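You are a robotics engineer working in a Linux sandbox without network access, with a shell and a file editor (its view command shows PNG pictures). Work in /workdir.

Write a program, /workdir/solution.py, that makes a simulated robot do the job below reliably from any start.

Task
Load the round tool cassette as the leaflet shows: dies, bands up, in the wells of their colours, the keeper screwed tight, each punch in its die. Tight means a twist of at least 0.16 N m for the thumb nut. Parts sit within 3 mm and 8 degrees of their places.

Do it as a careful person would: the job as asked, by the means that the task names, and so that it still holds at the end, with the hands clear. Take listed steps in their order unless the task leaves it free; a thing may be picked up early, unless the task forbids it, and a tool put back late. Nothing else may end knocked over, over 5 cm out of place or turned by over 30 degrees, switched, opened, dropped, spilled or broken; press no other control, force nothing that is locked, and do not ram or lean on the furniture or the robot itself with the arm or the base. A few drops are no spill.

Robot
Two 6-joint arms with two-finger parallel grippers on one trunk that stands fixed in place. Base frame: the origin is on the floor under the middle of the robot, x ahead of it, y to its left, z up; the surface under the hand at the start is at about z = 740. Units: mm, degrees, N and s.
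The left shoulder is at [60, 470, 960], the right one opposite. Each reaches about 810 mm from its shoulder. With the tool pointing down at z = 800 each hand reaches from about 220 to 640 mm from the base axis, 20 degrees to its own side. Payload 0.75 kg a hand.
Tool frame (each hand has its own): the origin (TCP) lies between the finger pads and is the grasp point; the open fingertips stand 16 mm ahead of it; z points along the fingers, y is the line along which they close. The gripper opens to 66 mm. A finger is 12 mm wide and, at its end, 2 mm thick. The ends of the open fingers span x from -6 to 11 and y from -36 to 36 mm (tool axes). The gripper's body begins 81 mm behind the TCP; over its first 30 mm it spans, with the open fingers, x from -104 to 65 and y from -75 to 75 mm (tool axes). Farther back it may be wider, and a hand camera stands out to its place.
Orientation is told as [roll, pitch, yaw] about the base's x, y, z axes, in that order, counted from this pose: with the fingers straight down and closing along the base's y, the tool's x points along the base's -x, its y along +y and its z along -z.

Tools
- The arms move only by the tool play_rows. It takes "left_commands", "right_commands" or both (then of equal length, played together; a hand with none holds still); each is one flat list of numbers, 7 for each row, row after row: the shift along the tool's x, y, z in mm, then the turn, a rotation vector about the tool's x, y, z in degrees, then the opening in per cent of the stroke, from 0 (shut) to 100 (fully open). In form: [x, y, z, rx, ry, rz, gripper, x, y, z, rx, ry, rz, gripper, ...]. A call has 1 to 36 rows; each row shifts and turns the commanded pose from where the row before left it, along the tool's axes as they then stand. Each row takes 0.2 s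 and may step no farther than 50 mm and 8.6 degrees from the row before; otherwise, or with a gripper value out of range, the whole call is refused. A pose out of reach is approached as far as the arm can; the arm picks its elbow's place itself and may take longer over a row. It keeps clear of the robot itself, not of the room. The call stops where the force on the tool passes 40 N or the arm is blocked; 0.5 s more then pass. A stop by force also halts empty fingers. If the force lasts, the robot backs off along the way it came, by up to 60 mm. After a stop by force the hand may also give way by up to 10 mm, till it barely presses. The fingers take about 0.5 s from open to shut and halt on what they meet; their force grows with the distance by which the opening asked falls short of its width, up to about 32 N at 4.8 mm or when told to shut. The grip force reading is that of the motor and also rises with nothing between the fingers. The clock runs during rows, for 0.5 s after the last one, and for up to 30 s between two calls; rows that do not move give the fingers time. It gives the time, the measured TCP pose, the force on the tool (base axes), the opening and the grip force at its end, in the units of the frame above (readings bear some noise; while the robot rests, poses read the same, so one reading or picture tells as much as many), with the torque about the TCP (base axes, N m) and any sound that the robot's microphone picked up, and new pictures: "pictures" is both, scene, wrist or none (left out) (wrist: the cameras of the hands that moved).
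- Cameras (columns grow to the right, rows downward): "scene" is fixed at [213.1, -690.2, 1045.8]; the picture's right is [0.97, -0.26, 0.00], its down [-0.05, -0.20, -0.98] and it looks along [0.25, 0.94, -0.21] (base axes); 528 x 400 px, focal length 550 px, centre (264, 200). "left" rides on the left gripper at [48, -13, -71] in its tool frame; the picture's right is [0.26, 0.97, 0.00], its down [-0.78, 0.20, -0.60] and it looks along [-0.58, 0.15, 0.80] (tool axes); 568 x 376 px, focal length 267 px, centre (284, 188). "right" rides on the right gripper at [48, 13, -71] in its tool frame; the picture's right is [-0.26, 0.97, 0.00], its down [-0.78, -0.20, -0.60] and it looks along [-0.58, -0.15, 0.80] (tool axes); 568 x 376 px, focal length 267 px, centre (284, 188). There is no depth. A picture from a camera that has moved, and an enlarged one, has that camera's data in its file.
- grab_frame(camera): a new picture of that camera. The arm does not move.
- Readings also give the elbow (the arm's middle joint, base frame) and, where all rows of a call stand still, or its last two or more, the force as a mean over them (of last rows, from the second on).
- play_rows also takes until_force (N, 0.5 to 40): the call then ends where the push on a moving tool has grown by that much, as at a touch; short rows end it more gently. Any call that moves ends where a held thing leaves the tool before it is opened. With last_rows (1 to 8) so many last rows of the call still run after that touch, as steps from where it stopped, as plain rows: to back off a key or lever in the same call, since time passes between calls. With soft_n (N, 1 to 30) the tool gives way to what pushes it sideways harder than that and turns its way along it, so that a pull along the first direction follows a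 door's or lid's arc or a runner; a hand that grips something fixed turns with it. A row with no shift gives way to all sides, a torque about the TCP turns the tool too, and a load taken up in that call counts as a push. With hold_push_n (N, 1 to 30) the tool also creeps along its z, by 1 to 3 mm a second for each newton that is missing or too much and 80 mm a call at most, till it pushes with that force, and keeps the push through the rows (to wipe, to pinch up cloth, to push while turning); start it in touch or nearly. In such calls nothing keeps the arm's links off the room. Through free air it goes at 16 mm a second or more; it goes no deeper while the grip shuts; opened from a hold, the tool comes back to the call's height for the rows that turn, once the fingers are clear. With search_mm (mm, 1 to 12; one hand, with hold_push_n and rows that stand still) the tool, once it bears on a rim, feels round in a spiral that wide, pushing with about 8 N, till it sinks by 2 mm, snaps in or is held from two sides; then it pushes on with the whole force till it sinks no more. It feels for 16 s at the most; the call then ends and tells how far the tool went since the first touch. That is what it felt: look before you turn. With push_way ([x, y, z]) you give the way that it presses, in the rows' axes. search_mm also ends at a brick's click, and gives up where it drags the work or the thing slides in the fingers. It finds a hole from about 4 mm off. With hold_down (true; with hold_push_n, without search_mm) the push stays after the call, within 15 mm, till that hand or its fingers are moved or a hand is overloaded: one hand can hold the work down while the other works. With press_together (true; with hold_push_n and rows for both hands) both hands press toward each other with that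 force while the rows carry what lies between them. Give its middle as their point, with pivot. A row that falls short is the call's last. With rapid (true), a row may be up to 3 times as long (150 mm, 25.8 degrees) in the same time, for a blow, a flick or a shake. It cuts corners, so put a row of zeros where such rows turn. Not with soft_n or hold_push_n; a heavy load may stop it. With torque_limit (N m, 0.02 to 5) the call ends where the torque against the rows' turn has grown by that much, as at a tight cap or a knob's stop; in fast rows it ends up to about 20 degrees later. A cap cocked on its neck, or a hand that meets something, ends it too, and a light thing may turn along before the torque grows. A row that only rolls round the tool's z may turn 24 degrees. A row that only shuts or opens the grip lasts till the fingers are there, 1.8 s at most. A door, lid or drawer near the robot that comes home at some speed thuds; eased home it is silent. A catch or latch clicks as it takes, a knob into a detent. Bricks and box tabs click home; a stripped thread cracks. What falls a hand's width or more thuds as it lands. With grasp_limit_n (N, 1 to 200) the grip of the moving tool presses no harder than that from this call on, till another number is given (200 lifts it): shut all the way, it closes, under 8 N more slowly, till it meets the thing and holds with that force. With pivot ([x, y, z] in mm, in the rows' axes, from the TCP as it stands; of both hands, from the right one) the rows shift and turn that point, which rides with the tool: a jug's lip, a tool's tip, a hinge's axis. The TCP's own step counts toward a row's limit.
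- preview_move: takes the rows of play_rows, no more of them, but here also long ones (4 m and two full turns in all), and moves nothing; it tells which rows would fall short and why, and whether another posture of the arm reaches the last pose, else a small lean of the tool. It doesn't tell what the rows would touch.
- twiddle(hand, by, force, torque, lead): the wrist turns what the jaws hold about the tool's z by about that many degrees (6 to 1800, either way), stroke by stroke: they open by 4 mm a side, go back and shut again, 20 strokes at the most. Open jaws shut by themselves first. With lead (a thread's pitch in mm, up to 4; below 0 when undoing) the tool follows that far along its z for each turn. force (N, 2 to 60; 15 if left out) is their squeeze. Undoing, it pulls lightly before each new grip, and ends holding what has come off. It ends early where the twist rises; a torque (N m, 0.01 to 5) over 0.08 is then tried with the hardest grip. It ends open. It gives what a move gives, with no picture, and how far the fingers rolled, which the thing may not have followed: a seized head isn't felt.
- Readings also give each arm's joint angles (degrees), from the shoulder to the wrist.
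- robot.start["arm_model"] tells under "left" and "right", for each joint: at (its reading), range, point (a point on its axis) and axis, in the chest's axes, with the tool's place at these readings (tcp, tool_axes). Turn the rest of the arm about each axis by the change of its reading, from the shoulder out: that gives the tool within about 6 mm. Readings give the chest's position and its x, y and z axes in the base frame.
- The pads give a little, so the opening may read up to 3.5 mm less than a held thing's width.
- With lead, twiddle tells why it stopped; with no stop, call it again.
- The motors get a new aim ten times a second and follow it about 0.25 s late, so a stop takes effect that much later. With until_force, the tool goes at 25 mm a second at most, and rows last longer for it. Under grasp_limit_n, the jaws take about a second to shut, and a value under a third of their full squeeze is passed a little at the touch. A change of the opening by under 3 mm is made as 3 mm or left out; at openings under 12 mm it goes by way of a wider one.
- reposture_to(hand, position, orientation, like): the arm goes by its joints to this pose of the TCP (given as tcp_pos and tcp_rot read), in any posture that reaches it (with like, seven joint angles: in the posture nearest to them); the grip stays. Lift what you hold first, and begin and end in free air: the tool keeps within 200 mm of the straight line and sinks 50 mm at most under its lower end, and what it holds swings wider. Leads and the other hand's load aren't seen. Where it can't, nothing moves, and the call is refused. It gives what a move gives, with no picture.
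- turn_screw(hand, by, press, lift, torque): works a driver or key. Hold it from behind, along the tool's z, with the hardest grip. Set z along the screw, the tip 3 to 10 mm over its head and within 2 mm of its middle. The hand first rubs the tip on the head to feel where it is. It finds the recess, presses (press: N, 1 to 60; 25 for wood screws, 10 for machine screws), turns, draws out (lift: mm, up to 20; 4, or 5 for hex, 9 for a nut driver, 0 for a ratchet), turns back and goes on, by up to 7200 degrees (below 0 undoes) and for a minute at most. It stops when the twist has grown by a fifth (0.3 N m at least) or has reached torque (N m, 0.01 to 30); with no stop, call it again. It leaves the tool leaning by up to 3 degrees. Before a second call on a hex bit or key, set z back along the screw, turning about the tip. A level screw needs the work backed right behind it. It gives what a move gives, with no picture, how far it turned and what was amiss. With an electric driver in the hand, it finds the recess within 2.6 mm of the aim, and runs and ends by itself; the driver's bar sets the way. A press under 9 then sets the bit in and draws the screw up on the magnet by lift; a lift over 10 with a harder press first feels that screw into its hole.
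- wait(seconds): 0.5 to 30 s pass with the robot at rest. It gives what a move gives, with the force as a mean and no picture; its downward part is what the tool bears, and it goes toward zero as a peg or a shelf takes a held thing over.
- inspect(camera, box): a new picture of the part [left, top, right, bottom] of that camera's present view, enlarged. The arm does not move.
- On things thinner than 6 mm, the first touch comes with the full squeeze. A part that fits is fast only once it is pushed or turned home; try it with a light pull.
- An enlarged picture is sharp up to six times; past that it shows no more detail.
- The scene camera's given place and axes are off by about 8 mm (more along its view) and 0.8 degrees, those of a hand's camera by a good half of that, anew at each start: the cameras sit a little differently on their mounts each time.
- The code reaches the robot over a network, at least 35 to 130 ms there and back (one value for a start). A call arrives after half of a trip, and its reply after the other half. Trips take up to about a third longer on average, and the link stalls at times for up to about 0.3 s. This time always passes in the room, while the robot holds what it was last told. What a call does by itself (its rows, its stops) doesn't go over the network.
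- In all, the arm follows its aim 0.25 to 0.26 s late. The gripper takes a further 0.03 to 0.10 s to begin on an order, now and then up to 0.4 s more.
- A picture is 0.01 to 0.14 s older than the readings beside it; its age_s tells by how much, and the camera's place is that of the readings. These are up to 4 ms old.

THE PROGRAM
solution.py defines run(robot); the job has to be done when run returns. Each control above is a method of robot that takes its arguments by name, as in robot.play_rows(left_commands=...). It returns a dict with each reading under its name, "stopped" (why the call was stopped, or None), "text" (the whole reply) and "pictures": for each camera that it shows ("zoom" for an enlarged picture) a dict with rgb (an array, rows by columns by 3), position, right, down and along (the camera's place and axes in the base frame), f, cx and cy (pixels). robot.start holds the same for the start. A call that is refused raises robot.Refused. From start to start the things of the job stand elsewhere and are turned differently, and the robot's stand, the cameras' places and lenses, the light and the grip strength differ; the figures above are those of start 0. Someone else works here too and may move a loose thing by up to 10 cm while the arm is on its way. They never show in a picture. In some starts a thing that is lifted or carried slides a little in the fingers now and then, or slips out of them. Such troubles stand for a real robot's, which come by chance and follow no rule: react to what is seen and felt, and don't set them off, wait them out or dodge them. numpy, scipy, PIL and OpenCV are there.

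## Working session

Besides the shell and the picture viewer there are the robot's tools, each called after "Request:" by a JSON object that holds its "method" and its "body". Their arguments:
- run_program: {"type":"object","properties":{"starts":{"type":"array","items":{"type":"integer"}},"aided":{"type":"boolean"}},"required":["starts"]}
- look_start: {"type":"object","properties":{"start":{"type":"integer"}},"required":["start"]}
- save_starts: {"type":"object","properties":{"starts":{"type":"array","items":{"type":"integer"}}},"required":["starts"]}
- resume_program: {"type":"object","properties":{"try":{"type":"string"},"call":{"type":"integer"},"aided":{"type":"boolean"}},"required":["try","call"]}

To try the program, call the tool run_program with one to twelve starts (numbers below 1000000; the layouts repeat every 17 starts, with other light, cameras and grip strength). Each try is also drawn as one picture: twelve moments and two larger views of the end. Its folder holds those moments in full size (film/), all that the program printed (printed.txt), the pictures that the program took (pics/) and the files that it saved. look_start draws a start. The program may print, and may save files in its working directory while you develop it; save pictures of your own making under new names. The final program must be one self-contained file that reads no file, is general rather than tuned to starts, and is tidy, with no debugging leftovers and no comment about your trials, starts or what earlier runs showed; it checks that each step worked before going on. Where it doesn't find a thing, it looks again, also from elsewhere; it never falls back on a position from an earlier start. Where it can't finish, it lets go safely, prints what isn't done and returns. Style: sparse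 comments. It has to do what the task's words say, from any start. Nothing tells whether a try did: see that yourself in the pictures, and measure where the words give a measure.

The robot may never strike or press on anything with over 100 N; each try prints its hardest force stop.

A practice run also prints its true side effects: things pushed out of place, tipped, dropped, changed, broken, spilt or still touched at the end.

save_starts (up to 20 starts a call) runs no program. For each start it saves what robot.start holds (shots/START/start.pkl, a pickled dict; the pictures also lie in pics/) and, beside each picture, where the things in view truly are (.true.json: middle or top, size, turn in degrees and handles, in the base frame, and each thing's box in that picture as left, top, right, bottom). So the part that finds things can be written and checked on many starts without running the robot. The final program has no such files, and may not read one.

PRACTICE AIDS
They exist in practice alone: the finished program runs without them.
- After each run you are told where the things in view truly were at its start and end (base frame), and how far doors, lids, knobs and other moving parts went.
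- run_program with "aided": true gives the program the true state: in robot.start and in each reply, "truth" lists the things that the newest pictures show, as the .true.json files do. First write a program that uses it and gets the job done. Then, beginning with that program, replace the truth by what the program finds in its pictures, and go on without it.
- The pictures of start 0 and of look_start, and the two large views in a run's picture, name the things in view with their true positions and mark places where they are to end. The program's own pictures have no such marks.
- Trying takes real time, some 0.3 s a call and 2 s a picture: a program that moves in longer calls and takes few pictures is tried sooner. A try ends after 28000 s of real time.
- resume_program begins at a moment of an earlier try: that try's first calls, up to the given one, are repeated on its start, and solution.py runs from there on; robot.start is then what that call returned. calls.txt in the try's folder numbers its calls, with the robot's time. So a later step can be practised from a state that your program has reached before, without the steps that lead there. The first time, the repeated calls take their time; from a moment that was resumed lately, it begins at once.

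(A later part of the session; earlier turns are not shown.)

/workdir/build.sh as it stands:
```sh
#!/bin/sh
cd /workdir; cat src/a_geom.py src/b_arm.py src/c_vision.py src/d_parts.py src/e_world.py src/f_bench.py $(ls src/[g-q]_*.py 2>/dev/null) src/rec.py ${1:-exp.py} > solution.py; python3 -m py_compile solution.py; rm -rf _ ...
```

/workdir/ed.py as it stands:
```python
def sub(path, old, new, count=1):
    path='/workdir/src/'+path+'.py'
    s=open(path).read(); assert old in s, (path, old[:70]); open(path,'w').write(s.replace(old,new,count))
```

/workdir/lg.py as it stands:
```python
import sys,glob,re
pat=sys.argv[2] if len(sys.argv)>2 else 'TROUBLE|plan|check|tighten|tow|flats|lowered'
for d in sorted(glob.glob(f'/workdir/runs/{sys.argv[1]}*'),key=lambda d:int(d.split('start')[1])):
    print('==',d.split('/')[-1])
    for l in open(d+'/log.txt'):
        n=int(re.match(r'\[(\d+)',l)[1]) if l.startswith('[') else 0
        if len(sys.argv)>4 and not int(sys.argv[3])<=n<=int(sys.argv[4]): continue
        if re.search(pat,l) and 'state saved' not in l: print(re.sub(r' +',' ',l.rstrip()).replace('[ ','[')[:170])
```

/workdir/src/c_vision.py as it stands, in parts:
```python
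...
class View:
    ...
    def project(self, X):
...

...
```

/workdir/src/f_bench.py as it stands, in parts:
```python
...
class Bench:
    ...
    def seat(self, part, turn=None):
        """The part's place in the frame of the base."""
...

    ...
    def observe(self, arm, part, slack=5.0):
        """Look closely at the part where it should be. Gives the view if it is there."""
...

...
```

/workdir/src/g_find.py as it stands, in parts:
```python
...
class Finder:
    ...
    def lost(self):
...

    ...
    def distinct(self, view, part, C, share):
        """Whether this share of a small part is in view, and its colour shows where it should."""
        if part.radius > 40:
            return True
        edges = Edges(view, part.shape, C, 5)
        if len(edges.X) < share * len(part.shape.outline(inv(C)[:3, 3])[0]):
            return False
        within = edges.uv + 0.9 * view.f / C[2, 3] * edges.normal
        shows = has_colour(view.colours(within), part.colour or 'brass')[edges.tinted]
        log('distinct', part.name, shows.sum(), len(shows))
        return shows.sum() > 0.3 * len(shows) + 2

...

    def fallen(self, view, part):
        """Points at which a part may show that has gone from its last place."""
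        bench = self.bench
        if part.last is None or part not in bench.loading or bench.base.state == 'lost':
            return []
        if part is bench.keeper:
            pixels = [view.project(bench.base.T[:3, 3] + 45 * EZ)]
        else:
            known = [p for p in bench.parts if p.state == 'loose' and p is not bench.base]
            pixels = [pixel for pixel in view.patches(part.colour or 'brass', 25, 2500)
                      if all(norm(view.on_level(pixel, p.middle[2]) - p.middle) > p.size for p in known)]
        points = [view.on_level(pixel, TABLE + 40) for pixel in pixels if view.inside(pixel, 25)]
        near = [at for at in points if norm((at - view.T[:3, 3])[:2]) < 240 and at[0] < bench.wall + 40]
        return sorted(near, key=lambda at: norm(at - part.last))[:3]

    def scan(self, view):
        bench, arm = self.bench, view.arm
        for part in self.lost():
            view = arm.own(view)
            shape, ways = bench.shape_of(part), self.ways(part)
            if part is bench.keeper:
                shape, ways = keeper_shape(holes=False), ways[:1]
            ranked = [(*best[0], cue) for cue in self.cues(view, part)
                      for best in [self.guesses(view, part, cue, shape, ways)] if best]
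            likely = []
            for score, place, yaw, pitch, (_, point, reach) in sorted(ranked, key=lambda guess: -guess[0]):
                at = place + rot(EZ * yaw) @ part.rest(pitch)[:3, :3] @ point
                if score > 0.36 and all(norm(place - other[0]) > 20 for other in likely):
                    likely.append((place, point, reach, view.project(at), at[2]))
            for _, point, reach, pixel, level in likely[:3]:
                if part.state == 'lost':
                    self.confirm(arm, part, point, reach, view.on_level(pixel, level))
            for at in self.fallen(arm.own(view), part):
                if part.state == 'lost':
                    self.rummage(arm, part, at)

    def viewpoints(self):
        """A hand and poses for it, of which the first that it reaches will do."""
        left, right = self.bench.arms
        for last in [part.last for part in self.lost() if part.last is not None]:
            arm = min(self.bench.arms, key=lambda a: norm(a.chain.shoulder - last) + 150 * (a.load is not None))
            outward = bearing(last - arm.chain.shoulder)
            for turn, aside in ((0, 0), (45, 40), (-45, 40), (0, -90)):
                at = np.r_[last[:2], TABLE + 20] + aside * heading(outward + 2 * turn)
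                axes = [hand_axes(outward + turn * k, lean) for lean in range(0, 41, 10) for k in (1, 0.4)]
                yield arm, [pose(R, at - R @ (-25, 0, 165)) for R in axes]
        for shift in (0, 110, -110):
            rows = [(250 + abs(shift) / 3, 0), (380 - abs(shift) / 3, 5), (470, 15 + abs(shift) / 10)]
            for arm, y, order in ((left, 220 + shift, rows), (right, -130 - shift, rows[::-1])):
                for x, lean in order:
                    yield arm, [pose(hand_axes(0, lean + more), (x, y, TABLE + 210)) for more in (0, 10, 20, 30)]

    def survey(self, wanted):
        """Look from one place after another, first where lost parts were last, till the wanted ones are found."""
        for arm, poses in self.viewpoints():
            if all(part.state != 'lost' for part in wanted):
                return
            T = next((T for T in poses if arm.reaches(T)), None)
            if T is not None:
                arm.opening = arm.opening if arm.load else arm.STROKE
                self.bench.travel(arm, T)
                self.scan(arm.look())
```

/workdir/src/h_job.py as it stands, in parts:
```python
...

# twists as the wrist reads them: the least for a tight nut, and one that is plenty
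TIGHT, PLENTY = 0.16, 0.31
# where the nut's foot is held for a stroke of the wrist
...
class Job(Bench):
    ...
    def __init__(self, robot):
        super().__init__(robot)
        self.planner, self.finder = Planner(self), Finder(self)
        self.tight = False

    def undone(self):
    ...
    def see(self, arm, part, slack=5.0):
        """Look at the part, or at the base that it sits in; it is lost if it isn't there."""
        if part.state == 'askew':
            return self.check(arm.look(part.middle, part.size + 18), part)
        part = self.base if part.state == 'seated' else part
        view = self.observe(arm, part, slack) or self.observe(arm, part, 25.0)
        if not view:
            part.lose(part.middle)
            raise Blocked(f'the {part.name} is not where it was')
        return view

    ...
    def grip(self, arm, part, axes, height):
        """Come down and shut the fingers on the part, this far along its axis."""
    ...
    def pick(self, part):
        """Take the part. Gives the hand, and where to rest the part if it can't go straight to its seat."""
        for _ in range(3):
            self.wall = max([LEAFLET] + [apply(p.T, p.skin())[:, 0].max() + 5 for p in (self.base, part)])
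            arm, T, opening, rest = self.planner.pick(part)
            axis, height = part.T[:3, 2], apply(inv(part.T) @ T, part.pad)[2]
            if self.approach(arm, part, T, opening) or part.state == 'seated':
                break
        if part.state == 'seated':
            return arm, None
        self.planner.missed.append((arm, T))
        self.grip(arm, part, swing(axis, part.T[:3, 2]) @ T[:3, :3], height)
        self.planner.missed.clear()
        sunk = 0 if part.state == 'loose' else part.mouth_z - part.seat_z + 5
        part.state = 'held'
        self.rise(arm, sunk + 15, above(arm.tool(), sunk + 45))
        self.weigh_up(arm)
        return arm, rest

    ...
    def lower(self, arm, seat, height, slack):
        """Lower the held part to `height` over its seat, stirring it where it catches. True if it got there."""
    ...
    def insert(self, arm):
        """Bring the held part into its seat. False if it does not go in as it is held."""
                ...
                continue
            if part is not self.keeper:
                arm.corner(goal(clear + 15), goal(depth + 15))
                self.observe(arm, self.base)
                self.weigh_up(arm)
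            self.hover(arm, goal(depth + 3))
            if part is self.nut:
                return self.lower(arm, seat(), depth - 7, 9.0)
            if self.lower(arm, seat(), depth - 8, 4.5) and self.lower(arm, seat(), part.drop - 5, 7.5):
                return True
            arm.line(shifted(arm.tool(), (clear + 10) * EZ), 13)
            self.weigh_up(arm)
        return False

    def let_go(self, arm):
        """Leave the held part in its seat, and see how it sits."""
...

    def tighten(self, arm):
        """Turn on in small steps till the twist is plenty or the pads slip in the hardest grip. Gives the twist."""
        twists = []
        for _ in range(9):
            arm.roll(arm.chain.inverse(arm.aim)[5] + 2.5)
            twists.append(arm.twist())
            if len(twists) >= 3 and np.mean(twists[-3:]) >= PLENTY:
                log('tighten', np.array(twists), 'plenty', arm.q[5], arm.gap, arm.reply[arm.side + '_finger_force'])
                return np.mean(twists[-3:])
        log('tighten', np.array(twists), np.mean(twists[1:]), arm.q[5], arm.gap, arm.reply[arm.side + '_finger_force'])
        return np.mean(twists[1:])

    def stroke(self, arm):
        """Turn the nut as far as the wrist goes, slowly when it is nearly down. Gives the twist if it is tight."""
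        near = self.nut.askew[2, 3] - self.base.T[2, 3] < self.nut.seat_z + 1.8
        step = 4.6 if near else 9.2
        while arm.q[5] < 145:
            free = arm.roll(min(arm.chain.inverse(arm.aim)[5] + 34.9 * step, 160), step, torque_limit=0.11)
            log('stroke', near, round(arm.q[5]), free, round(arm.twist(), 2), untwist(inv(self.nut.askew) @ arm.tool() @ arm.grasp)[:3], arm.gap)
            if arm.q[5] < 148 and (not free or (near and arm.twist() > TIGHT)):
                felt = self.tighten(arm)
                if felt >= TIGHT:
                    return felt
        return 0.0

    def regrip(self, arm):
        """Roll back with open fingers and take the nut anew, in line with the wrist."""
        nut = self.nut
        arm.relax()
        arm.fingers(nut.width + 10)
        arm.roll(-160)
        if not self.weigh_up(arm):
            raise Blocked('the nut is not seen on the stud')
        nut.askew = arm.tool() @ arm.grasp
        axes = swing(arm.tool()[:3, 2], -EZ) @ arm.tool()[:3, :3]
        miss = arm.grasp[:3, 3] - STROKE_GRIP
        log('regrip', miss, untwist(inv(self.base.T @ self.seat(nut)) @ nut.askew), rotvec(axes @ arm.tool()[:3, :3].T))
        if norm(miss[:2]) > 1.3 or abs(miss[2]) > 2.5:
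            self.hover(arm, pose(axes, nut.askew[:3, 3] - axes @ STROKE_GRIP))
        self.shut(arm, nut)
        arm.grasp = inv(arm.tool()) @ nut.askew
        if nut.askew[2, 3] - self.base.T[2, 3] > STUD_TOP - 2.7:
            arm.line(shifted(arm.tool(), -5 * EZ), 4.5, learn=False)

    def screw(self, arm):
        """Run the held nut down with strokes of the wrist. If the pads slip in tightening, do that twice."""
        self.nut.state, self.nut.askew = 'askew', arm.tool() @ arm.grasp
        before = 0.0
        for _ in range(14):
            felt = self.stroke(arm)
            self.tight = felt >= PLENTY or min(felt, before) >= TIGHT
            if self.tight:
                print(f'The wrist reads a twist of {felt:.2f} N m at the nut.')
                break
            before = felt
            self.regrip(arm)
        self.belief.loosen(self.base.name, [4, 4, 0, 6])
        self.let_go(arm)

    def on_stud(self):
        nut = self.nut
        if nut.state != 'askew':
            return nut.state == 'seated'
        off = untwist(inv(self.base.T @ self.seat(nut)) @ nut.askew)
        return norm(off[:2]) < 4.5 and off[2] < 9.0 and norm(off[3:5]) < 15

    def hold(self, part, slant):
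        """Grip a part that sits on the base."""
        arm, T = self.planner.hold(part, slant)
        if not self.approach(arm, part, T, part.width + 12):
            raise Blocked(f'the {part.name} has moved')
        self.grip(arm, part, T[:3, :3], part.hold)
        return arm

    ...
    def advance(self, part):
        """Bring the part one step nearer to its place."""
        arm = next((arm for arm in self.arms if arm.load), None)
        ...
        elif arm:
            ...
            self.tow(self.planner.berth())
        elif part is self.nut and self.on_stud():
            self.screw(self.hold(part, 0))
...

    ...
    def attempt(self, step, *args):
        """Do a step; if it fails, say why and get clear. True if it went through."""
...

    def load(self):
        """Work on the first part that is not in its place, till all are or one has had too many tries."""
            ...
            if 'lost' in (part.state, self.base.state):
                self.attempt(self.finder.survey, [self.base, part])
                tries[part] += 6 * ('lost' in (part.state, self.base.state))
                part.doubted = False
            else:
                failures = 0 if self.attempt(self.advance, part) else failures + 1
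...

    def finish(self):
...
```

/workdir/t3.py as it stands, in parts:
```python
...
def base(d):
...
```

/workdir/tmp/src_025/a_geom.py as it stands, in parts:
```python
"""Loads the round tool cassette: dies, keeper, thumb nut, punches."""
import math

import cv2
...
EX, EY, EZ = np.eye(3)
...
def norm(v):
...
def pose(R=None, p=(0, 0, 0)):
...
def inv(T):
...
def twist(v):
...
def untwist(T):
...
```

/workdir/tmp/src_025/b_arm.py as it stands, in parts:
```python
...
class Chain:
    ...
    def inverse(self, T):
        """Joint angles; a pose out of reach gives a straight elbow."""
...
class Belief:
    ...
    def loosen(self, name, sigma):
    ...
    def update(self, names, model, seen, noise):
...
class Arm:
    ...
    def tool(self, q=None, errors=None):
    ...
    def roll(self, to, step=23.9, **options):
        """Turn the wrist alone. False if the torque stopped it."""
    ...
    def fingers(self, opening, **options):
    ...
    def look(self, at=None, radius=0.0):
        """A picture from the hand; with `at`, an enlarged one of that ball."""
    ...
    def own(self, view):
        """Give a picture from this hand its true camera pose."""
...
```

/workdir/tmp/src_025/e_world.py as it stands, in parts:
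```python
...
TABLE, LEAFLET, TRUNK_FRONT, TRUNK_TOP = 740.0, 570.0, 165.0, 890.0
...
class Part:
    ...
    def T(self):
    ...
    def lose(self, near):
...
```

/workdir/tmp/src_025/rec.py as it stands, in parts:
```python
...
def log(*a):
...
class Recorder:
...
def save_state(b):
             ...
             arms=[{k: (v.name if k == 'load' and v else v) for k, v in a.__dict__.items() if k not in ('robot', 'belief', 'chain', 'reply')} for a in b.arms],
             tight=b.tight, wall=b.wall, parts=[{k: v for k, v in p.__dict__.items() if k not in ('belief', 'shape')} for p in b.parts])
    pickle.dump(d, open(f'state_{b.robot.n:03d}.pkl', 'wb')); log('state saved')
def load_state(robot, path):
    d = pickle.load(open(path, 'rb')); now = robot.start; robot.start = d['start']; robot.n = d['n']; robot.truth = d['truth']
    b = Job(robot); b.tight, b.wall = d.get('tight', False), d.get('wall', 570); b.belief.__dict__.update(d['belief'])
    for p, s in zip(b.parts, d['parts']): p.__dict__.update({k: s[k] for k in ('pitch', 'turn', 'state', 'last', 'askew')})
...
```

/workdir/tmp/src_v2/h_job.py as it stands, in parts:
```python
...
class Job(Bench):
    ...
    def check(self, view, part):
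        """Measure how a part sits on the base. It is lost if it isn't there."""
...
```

```bash
cd /workdir && cat > /tmp/e5.py <<'E'
import sys; sys.path.insert(0,'/workdir')
from ed import sub
sub('g_find','0.3 * len(shows) + 2','0.18 * len(shows) + 2')
# 5 rummaging
sub('g_find','''    def fallen(self, view, part):
        """Points at which a part may show that has gone from its last place."""''','''    def fallen(self, view, part, likely):
        """Points at which a part may show that has gone from its last place."""''')
sub('g_find','''            pixels = [view.project(bench.base.T[:3, 3] + 45 * EZ)]
''','''            pixels = [view.project(bench.base.T[:3, 3] + 45 * EZ), view.project(np.r_[part.last[:2], TABLE + 30]), *likely]
''')
sub('g_find','''    def scan(self, view):''','''    def scan(self, view, thorough):''')
sub('g_find','''            for at in self.fallen(arm.own(view), part):
                if part.state == 'lost':
''','''            for at in self.fallen(arm.own(view), part, [entry[3] for entry in likely[:3]]):
                if thorough and part.state == 'lost':
''')
sub('g_find','''        """A hand and poses for it, of which the first that it reaches will do."""
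        left, right = self.bench.arms
        for last in [part.last for part in self.lost() if part.last is not None]:
''','''        """A hand, poses for it of which the first that it reaches will do, and whether to look for askew parts too."""
        left, right = self.bench.arms
        lasts = [part.last for part in self.lost() if part.last is not None]
        for thorough, last in itertools.product((False, True), lasts):
''')
sub('g_find',"yield arm, [pose(R, at - R @ (-25, 0, 165)) for R in axes]","yield arm, [pose(R, at - R @ (-25, 0, 165)) for R in axes], thorough")
sub('g_find',"(x, y, TABLE + 210)) for more in (0, 10, 20, 30)]","(x, y, TABLE + 210)) for more in (0, 10, 20, 30)], True")
sub('g_find',"for arm, poses in self.viewpoints():","for arm, poses, thorough in self.viewpoints():")
sub('g_find',"self.scan(arm.look())","self.scan(arm.look(), thorough)")
sub('a_geom',"import math\n","import itertools\nimport math\n")
# 3 forget and look afresh
sub('h_job','''                self.attempt(self.finder.survey, [self.base, part])
                tries[part] += 6 * ('lost' in (part.state, self.base.state))
                part.doubted = False
''','''                self.attempt(self.search, part)
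                tries[part] += 7 * ('lost' in (part.state, self.base.state))
''')
sub('h_job','''    def load(self):''','''    def search(self, part):
        """Look for the part and the base. If that fails, another part may have been taken for it: look for all anew."""
        self.finder.survey([self.base, part])
        part.doubted = False
        if 'lost' in (part.state, self.base.state):
            others = [other for other in self.loading if other.state == 'loose']
            for other in others:
                other.lose(None)
            self.finder.survey([self.base, part, *others])

    def load(self):''')
# 4
sub('h_job',"self.lower(arm, seat(), part.drop - 5, 7.5):","self.lower(arm, seat(), part.drop - 5, 10 - part.drop / 2):")
# 6 screwing
s=open('/workdir/src/h_job.py').read()
a=s.index('    def tighten(self, arm):'); b=s.index('    def regrip(self, arm):')
s=s[:a]+'''    def tighten(self, arm):
        """Turn on in small steps till the twist is plenty or the pads slip in the hardest grip. Gives the twist."""
        twists = []
        while len(twists) < 9 and arm.gap > self.nut.width - 2:
            arm.roll(arm.chain.inverse(arm.aim)[5] + 2.5)
            twists.append(arm.twist())
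            if sum(twists[-3:]) / 3 >= PLENTY:
                log('tighten', np.array(twists), 'plenty', arm.q[5], arm.gap, arm.reply[arm.side + '_finger_force'])
                return sum(twists[-3:]) / 3
        log('tighten', np.array(twists), sum(twists[-6:]) / 6, arm.q[5], arm.gap, arm.reply[arm.side + '_finger_force'])
        return sum(twists[-6:]) / 6

    def stroke(self, arm):
        """Turn the nut as far as the wrist goes, slowly when it is nearly down. Gives the twist if it is tight."""
        near = self.nut.askew[2, 3] - self.base.T[2, 3] < self.nut.seat_z + 1.8
        step = 4.6 if near else 9.2
        while arm.q[5] < 145 and arm.gap > self.nut.width - 2:
            free = arm.roll(min(arm.chain.inverse(arm.aim)[5] + 34.9 * step, 160), step, torque_limit=0.11)
            log('stroke', near, round(arm.q[5]), free, round(arm.twist(), 2), untwist(inv(self.nut.askew) @ arm.tool() @ arm.grasp)[:3], arm.gap)
            if arm.q[5] < 148 and (not free or (near and arm.twist() > TIGHT)):
                felt = self.tighten(arm)
                if felt >= TIGHT:
                    return felt
        return 0.0

'''+s[b:]
a=s.index('    def screw(self, arm):'); b=s.index('    def hold(self, part, slant):')
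s=s[:a]+'''    def screw(self, arm):
        """Run the held nut down with strokes of the wrist. If the pads slip in tightening, do that twice."""
        self.nut.state, self.nut.askew = 'askew', arm.tool() @ arm.grasp
        self.belief.loosen(self.base.name, [4, 4, 0, 6])
        for _ in range(14):
            snug = self.felt >= TIGHT
            self.felt = self.tighten(arm) if snug else self.stroke(arm)
            self.tight = self.felt >= (FREE if snug else PLENTY)
            if self.tight:
                print(f'The wrist reads a twist of {self.felt:.2f} N m at the nut.')
                break
            self.regrip(arm)
        self.let_go(arm)

    def placed(self, part):
        """Whether the part is in its seat or, if it is the nut, on its stud."""
        if part is not self.nut or part.state != 'askew':
            return part.state == 'seated'
        off = untwist(inv(self.base.T @ self.seat(part)) @ part.askew)
        return norm(off[:2]) < 4.5 and off[2] < 9.0 and norm(off[3:5]) < 15

'''+s[b:]
open('/workdir/src/h_job.py','w').write(s)
sub('h_job','''# twists as the wrist reads them: the least for a tight nut, and one that is plenty
TIGHT, PLENTY = 0.16, 0.31''','''# twists as the wrist reads them: the most for a free nut, the least for a tight one, and one that is plenty
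FREE, TIGHT, PLENTY = 0.13, 0.16, 0.31''')
sub('h_job',"        self.tight = False\n","        self.felt, self.tight = 0.0, False\n")
sub('h_job',"part is self.nut and self.on_stud():","self.placed(part):")
sub('h_job',"arm.fingers(nut.width + 10)","arm.fingers(nut.width + 14)")
# 7, 8
sub('h_job','''        if part.state == 'askew':
            return self.check(arm.look(part.middle, part.size + 18), part)
''','''        if part.state == 'askew':
            if norm((part.middle - self.base.middle)[:2]) < self.base.radius:
                self.observe(arm, self.base, 15.0)
            return self.check(arm.look(part.middle, part.size + 18), part)
''')
sub('h_job','''or part.state == 'seated':
                break
        if part.state == 'seated':
            return arm, None''','''or self.placed(part):
                break
        if self.placed(part):
            return arm, None''')
sub('rec',"tight=b.tight,","tight=b.tight, felt=b.felt,")
sub('rec',"b.belief.__dict__.update(d['belief'])","b.belief.__dict__.update(d['belief']); b.felt = d.get('felt', 0.0)")
E
python3 /tmp/e5.py; cat exp2.py; cat > exp2.py <<'E'


def run(robot):
    job = load_state(Recorder(robot), '/workdir/runs/025_start22/state_229.pkl')
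    job.load()
    job.finish()
E
./build.sh exp2.py; ls runs/025_start22/state_22*
```

```text
def run(robot):
    robot = Recorder(robot)
    job = load_state(robot, '/workdir/runs/017_start3/state_345.pkl')
    nut = job.nut
    def tw(arm): return round(-float(np.dot(arm.reply[arm.side + '_torque'], arm.read[:3, 2])), 2)
    for hold in (8, 11, 4.5, 1):
        nut.hold = hold
        try:
            arm = job.hold(nut, 0)
        except Blocked as e:
            log('EXP blocked', e); job.attempt(job.recover); continue
        job.weigh_up(arm)
        log('EXP hold', hold, 'grasp', arm.grasp[:3, 3], 'gap', arm.gap, 'q5', arm.q[5])
        for step, lim in ((3, 0.14), (3, 0.17), (3, 0.21), (9, 0.17), (9, 0.21), (9, 0.26)):
            q0 = arm.chain.inverse(arm.aim)[5]
            free = arm.roll(q0 + 27, step + 0.01, torque_limit=lim)
            log('EXP', step, lim, 'free' if free else arm.reply['stopped'][:18], tw(arm), arm.gap, round(arm.q[5] - q0, 1))
            arm.fingers(40); arm.roll(q0 - 3); arm.roll(q0); arm.fingers(0)
        q0 = arm.chain.inverse(arm.aim)[5]; t = []
        for k in range(10):
            arm.roll(arm.chain.inverse(arm.aim)[5] + 2.5); t.append(tw(arm))
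        log('EXP steps', t, np.mean(t[1:]), arm.gap)
        nut.state = 'askew'; nut.askew = arm.tool() @ arm.grasp
        job.attempt(job.let_go, arm); tell(job, nut, job.base)
runs/025_start22/state_229.pkl
```

Request:
{"method": "resume_program", "body": {"try": "025_start22", "call": 229, "aided": true}}

```text
start 22: the program ran to its end; ended at 920 s after 366 calls; force stops 0; side effects: none; picture: runs/026_start22/film.png
truly, at the start (base frame, mm): cassette base middle [490.0, 58.0, 769.0], turned -91.0 degrees; red upsetting die middle [403.0, 274.0, 753.0], turned -59.0 degrees; red upsetting punch middle [535.0, -35.0, 771.0], turned 68.0 degrees; yellow hexagon die middle [547.0, 220.0, 753.0], turned 98.0 degrees; yellow hexagon punch middle [635.0, -66.0, 749.0], turned 135.0 degrees; blue piercing die middle [321.0, 139.0, 753.0], turned -144.0 degrees; blue piercing punch middle [527.0, 151.0, 771.0], turned -65.0 degrees; keeper disc middle [366.0, -212.0, 748.0], turned 141.0 degrees; thumb nut middle [333.0, 24.0, 748.0], turned 5.0 degrees; carbide segment middle [395.0, -387.0, 754.0], turned 110.0 degrees
truly, at the end (base frame, mm): cassette base middle [470.0, 77.0, 769.0], turned -92.0 degrees; red upsetting punch middle [504.0, 76.0, 787.0], turned 117.0 degrees; yellow hexagon die middle [455.0, 106.0, 759.0], turned 119.0 degrees; yellow hexagon punch middle [455.0, 106.0, 787.0], turned 179.0 degrees; blue piercing die middle [453.0, 49.0, 759.0], turned -165.0 degrees; blue piercing punch middle [454.0, 48.0, 787.0], turned 88.0 degrees; keeper disc middle [470.0, 77.0, 780.0], turned 28.0 degrees; thumb nut middle [470.0, 77.0, 797.0], turned -155.0 degrees; carbide segment middle [395.0, -445.0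, 754.0], turned -10.0 degrees; carbide segment middle [395.0, -387.0, 754.0], turned 110.0 degrees; carbide segment middle [460.0, -445.0, 754.0], turned 10.0 degrees; carbide segment middle [460.0, -387.0, 754.0], turned -110.0 degrees; flanged casing middle [465.0, -570.0, 757.0], turned -90.0 degrees; carbide segment middle [525.0, -445.0, 754.0], turned 175.0 degrees; carbide segment middle [525.0, -387.0, 754.0], turned 40.0 degrees
the nut is not seen on the stud
the nut is not seen where it was left
The wrist reads a twist of 0.32 N m at the nut.
the blue punch is not where it was
The cassette is loaded.
```

```bash
cd /workdir && python3 lg.py 026 'rummage|TROUBLE|plan|TRUTH (keeper|nut)|held (nut|keeper)|stroke|regrip|tighten|judge (nut|keeper)|check nut' 229 490 | cut -c1-140
```

```text
== 026_start22
[254 354s] rummage keeper 0.36 [472.98 66.59 792.73 -0.04 0.09 16.15] 53.1 True
[255 354s] rummage keeper 0.36 [473.06 66.31 791.71 -0.83 -0.31 18.46] 51.5 True
[256 354s] rummage keeper 0.68 [546.6 94.83 757.6 -14.85 16.05 28.77] 0.1 True
[256 354s] judge keeper [71.31 8.78 -14.07 -10.33 19.01 0.57] False
[256 354s] TRUTH keeper [551.0, 101.0, 766.0] 149.0 22 | believed askew 0 [548.29 97.46 765.5 ] 27
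[256 354s] plan keeper left cost 12.5 lean 9 yaw 40 open 37.0 rest None
[258 368s] judge keeper [70.78 7.88 -13.64 -10.26 18.99 0.58] False
[260 370s] judge keeper [70.33 7.73 -13.67 -10.28 18.86 0.72] False
[264 375s] held keeper 0.64 [0.33 0.37 0.03 -0.3 -0.46 0.32] gap 25.2
[264 375s] TRUTH keeper [543.0, 111.0, 825.0] 150.0 21 | believed held 0 [0. 0. 8.5] 0
[268 382s] held keeper 0.65 [-0.03 -0.05 -0.04 0. -0.13 -0.08] gap 25.2
[282 404s] judge keeper [0.3 0.16 -0.3 0.1 -0.05 -1.01] True
[282 404s] TRUTH keeper [492.0, 57.0, 780.0] 28.0 0 | believed seated 0 [488.16 53.06 780.17] -91
[294 421s] judge keeper [0.05 -0.01 -0.13 0.02 -0.01 0.06] True
[294 421s] TRUTH nut [333.0, 24.0, 748.0] 5.0 0 | believed loose 0 [330.63 19.21 748.08] 0
[294 421s] plan nut left cost 0.7 lean 0 yaw -60 open 52.0 rest None
[303 432s] held nut 0.74 [1.25 -0.01 -1.17 -0.07 -0.65 -0.05] gap 29.2
[303 432s] TRUTH nut [331.0, 23.0, 791.0] 7.0 0 | believed held 0 [0. 0. 8.] 0
[306 435s] held nut 0.76 [-0.09 -0.12 0.12 -0.35 0.35 -0.01] gap 29.2
[309 437s] held nut 0.77 [-0.02 -0.04 -0.03 0.04 0.1 -0.02] gap 29.2
[318 453s] stroke False 159 True 0.06 [-8.24 -2.62 -0.24] 29.2
[322 458s] held nut 0.27 [-9.94 -1.79 9.27 16.02 13.01 0.02] gap 44.0
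[322 458s] TROUBLE the nut is not seen on the stud
[326 465s] TRUTH nut [477.0, 57.0, 790.0] -166.0 49 | believed askew 0 [469.25 70.13 804.46] 29
[329 470s] check nut 0.24 [-7.51 0.55 -3.36 -1.65 -3.21 -0.08]
[329 470s] TROUBLE the nut is not seen where it was left
[330 473s] TRUTH nut [477.0, 57.0, 790.0] -166.0 49 | believed lost 0 [0. 0. 8.] 0
[341 486s] rummage nut 0.36 [474.73 53.04 784.3 10.99 -6.17 0.86] 42.9 True
[342 486s] rummage nut 0.46 [445.63 110.9 757.08 17.55 32.97 1.07] 12.7 True
[345 490s] rummage nut 0.7 [470.57 58.87 789.72 47.29 16. -4.68] 42.1 True
[345 490s] judge nut [-2.96 -14.73 1. 50.46 3.78 -31.63] False
[345 490s] TRUTH nut [477.0, 57.0, 790.0] -166.0 49 | believed askew 0 [472.28 52.99 794.88] 106
[345 490s] plan nut right cost 11.2 lean 39 yaw 113 open 52.0 rest (array([300., 0., 740.]), 0)
[349 503s] check nut 0.77 [-3.73 -3.37 -3.29 -1.91 -2.52 -0.17]
[349 503s] judge nut [-1.24 -15.04 -3.96 33.46 -45.19 70.06] False
[352 505s] check nut 0.72 [-0.86 1.23 0.72 1.58 2.74 -0.53]
[352 505s] judge nut [-1.88 -15.62 -4.23 33.65 -41.26 69.69] False
[359 514s] held nut 0.81 [-0.22 1.44 -0.27 0.99 0.32 0.04] gap 28.9
[361 517s] held nut 0.8 [-0.06 -0.01 0.14 -0.01 0.06 0.01] gap 28.9
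[367 525s] TRUTH nut [303.0, 0.0, 748.0] 177.0 0 | believed loose 0 [300.47 0.37 748.94] 90
[367 525s] plan nut left cost 0.6 lean 0 yaw -60 open 52.0 rest None
[379 545s] held nut 0.72 [-0.04 -1.21 0.17 -0.5 -0.06 -0.05] gap 29.2
[379 545s] TRUTH nut [303.0, 2.0, 793.0] 177.0 0 | believed held 0 [0. 0. 8.] 0
[382 548s] held nut 0.75 [-0.04 0.14 -0.05 0.2 0.08 0.01] gap 29.2
[385 550s] held nut 0.75 [0.03 0.02 0.04 0.04 -0.07 0. ] gap 29.2
[388 560s] stroke False 159 True 0.09 [-1.64 1.49 -2.34] 29.2
[392 566s] held nut 0.79 [-1.33 0.54 4.2 -0.61 0.84 0.01] gap 44.0
[392 566s] regrip [0.17 -0.28 -1.46] [-3.71 -0.76 7.31 0.02 -0.35 157.62] [0.46 0.35 -0. ]
[395 582s] stroke False 159 True 0.11 [0.26 0.34 -3.2 ] 28.9
[399 588s] held nut 0.8 [-0.69 -1.45 3.93 -0.31 -0.03 -0. ] gap 44.0
[399 588s] regrip [-1.07 1.07 -5.36] [-3.98 -0.77 6.3 -0.02 -0.33 157.61] [0.42 0.56 0. ]
[406 605s] stroke False 159 True 0.09 [0. 0.37 -1.18] 28.9
[410 610s] held nut 0.79 [1.75 -0.07 1.54 0.17 -0.12 -0.01] gap 44.0
[410 610s] regrip [0.75 1.14 -1.26] [-3.99 -1.04 5.26 -0.2 -0.23 157.73] [-0.01 -0.1 -0. ]
[417 626s] stroke False 159 True 0.08 [-0.09 0.16 -0.89] 29.2
[421 631s] held nut 0.79 [0.84 0.11 -0.25 0.23 -0.4 0. ] gap 44.0
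[421 631s] regrip [0.96 0.5 -0.06] [-4.01 -0.81 4.08 0.02 -0.36 157.56] [-0.17 -0.14 0. ]
[423 645s] stroke False 159 True 0.05 [-0.27 -0.15 -1. ] 28.9
[427 650s] held nut 0.79 [-0.97 0.15 -1.88 0.08 0.16 0. ] gap 44.0
[427 650s] regrip [-0.09 -0.3 1.96] [-3.55 -0.48 3.16 -0.3 -0.31 157.45] [-0.15 -0.35 0. ]
[429 660s] stroke False 159 True 0.02 [-0.35 0.23 -1.11] 29.2
[433 666s] held nut 0.8 [0.3 -0.93 -0.34 -0.26 -0.16 0. ] gap 44.0
[433 666s] regrip [-0.25 0.81 2.15] [-3.35 -0.12 2.03 -0.22 -0.45 157.3 ] [-0.19 -0.23 -0. ]
[435 675s] stroke False 159 True 0.12 [-0.19 0.22 -0.68] 29.2
[439 681s] held nut 0.79 [-1.2 -2.06 -3.49 -0.3 0.06 -0.02] gap 44.0
[439 681s] regrip [-2.55 1.46 5.44] [-2.97 -0.1 0.64 -0.07 -0.58 157.58] [0.08 -0.18 0. ]
[448 696s] stroke True -91 False -0.2 [-0.76 -0.09 -0.38] 28.9
[454 702s] tighten [0.23 0.19 0.25 0.33 0.27 0.35] plenty -77.6964621811342 28.9 29.3
[458 706s] check nut 0.78 [-0.13 -0.54 -0.28 -1.53 0.21 -0.06]
[458 706s] judge nut [-0.13 -0.54 -0.28 -1.53 0.21 -0.06] True
[458 706s] TRUTH nut [470.0, 77.0, 797.0] -155.0 0 | believed seated 0 [466.74 73.26 796.72] 108
[458 706s] plan yellow punch right cost 29.9 lean 35 yaw 45 open 40.0 rest (array([300., 0., 749.]), 90)
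[475 738s] plan yellow punch right cost 15.9 lean -30 yaw -30 open 40.0 rest (array([300., 0., 740.]), 0)
```

```bash
cd /workdir && python3 lg.py 026 '' 294 322 | cut -c1-140; python3 lg.py 025 'lowered 2.0|stroke' | awk '/==/{print; n=0; next} n<3{print; if($0~/stroke/) n+=3}' | cut -c1-100;  python3 lg.py 024 'lowered 2.0|stroke' | awk '/==/{print; n=0; next} n<3{print; if($0~/stroke/) n+=3}' | cut -c1-100
```

```text
== 026_start22
[294 421s] fit base 0 0.64 miss [-1.04 -1.01 -0.08 0.07 -0.15 -0.29] surprise 0.9
[294 421s] check keeper 0.73 [0.05 -0.01 -0.13 0.02 -0.01 0.06]
[294 421s] judge keeper [0.05 -0.01 -0.13 0.02 -0.01 0.06] True
[294 421s] TRUTH nut [333.0, 24.0, 748.0] 5.0 0 | believed loose 0 [330.63 19.21 748.08] 0
[294 421s] TRUTH base [471.0, 76.0, 769.0] -91.0 0 | believed loose 0 [467.15 72.48 768.73] -91
[294 421s] plan nut left cost 0.7 lean 0 yaw -60 open 52.0 rest None
[294 421s] travel left [330.88 18.77 844.08] level 89 room 33.4 rows 6
[296 425s] fit nut 0 0.83 miss [1.08 -1.45 -0.09 0.12 0.1 3.32] surprise 2.1
[298 427s] fit nut 0 0.84 miss [0.16 0.12 -0.21 0.13 -0.15 -0.84] surprise 1.0
[299 429s] at grip [-1.04 -0.37 -0.78]
[303 432s] held nut 0.74 [1.25 -0.01 -1.17 -0.07 -0.65 -0.05] gap 29.2
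[303 432s] TRUTH nut [331.0, 23.0, 791.0] 7.0 0 | believed held 0 [0. 0. 8.] 0
[303 432s] TRUTH base [471.0, 76.0, 769.0] -91.0 0 | believed loose 0 [467.29 72.34 768.66] -91
[303 432s] travel left [467.26 71.68 839.63] level 117 room 3.0 rows 8
[305 435s] fit base 0 0.71 miss [-0.07 -0.11 -1.1 -0.25 -0.09 -0.25] surprise 1.6
[306 435s] held nut 0.76 [-0.09 -0.12 0.12 -0.35 0.35 -0.01] gap 29.2
[308 437s] fit base 0 0.73 miss [-0.28 0.05 -0.56 -0.1 -0.16 -0.2 ] surprise 1.8
[309 437s] held nut 0.77 [-0.02 -0.04 -0.03 0.04 0.1 -0.02] gap 29.2
[310 439s] hover [-0.01 0.75 1.39] [-0.19 -0.18 -0. ]
[312 441s] hover [-1.19 1.05 0.1 ] [0.19 0.3 0.06]
[314 444s] hover [-1.63 0.54 -0.7 ] [0.09 0.13 -0.02]
[316 446s] hover [-0.26 1.09 -2.91] [0.28 0.25 -0.03]
[317 448s] lowered 2.0 [0.69 -2.77 7.73] [10.0, -10.7, 10.9]
[318 453s] stroke False 159 True 0.06 [-8.24 -2.62 -0.24] 29.2
[322 458s] held nut 0.27 [-9.94 -1.79 9.27 16.02 13.01 0.02] gap 44.0
[322 458s] TROUBLE the nut is not seen on the stud
== 025_start2
[194 223s] lowered 2.0 [0.1 -0.07 7.17] [0.6, 1.2, 13.5]
[195 229s] stroke False 160 True 0.08 [-1.1 -0.37 -1.29] 29.3
== 025_start10
[254 314s] lowered 2.0 [0.07 0.2 7.74] [-5.3, 6.9, 12.5]
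[255 321s] stroke False 159 True 0.09 [0.1 -1.31 -3.72] 29.1
== 025_start11
[208 253s] lowered 2.0 [0.05 -0.04 7.34] [-0.5, -1.0, 11.4]
[209 257s] stroke False 160 True 0.07 [-0.2 -0.44 -1.47] 29.0
== 025_start12
[235 303s] lowered 2.0 [0.34 0.12 6.76] [5.7, -4.0, 10.0]
[236 307s] stroke False 159 True 0.05 [0.15 -0.63 -1.9 ] 29.2
== 025_start15
[220 288s] lowered 2.0 [0.12 -0.9 7.39] [-4.3, 7.3, 9.7]
[221 293s] stroke False 160 True 0.06 [0. 0.97 -0.6 ] 29.3
== 025_start16
[169 188s] lowered 2.0 [-0.04 -0.6 7.6 ] [0.4, -1.0, 14.3]
[170 194s] stroke False 160 True -0.02 [-0.81 0.6 -1.21] 29.0
== 025_start20
[224 277s] lowered 2.0 [-0.29 -0.3 6.71] [5.3, -1.4, 15.0]
[225 283s] stroke False 160 True 0.13 [0.48 0.11 -1.35] 29.1
== 025_start22
== 025_start25
[205 240s] lowered 2.0 [0.39 0.02 7.54] [2.0, -1.0, 13.6]
[206 248s] stroke False 160 True 0.11 [-0.69 -0.98 -0.87] 29.1
== 025_start26
[207 247s] lowered 2.0 [0.23 0.67 7.38] [3.6, 4.5, 13.7]
[208 252s] stroke False 159 True 0.07 [-0.68 -1.02 -2.22] 29.1
== 025_start30
[220 290s] lowered 2.0 [1.15 -1.14 6.92] [13.6, -13.6, 13.0]
[221 298s] stroke False 159 True 0.1 [-1.1 0.28 -0.78] 28.9
== 025_start31
== 024_start0
[189 243s] lowered 2.0 [0.64 0.61 7.34] [2.2, -1.1, 16.5]
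[190 249s] stroke False 160 True 0.04 [-0.57 -0.8 -1.24] 29.1
== 024_start1
[184 240s] lowered 2.0 [0.11 0.53 7.39] [-6.1, 5.7, 16.6]
[185 246s] stroke False 159 True 0.15 [-0.06 -0.88 -0.47] 29.0
== 024_start4
[190 225s] lowered 2.0 [0.88 -0.39 7.74] [2.3, -2.1, 15.3]
[191 232s] stroke False 160 True 0.1 [-0.64 0.01 -1.31] 29.2
== 024_start5
[205 242s] lowered 2.0 [0.41 -0.28 7.69] [11.0, -9.5, 11.9]
[206 247s] stroke False 159 True 0.12 [0.42 -0.06 -1.17] 29.1
== 024_start6
[150 175s] lowered 2.0 [0.02 0.32 7.62] [-9.1, 7.9, 7.1]
[151 180s] stroke False 160 True 0.04 [0.4 -0.88 -0.6 ] 29.0
== 024_start7
[143 167s] lowered 2.0 [0.78 -0.51 7.39] [2.8, -1.4, 15.4]
[144 174s] stroke False 159 True 0.06 [-1.33 0.76 -2.51] 28.9
== 024_start8
[224 288s] lowered 2.0 [0.86 -1. 7.5 ] [7.5, -9.5, 12.8]
[225 296s] stroke False 159 True 0.04 [-0.96 -0.54 -2.19] 29.1
== 024_start9
[205 262s] lowered 2.0 [0.26 0.54 7.36] [6.0, 10.4, 14.8]
[206 270s] stroke False 160 True 0.01 [-0.31 -0.33 -0.64] 29.0
```

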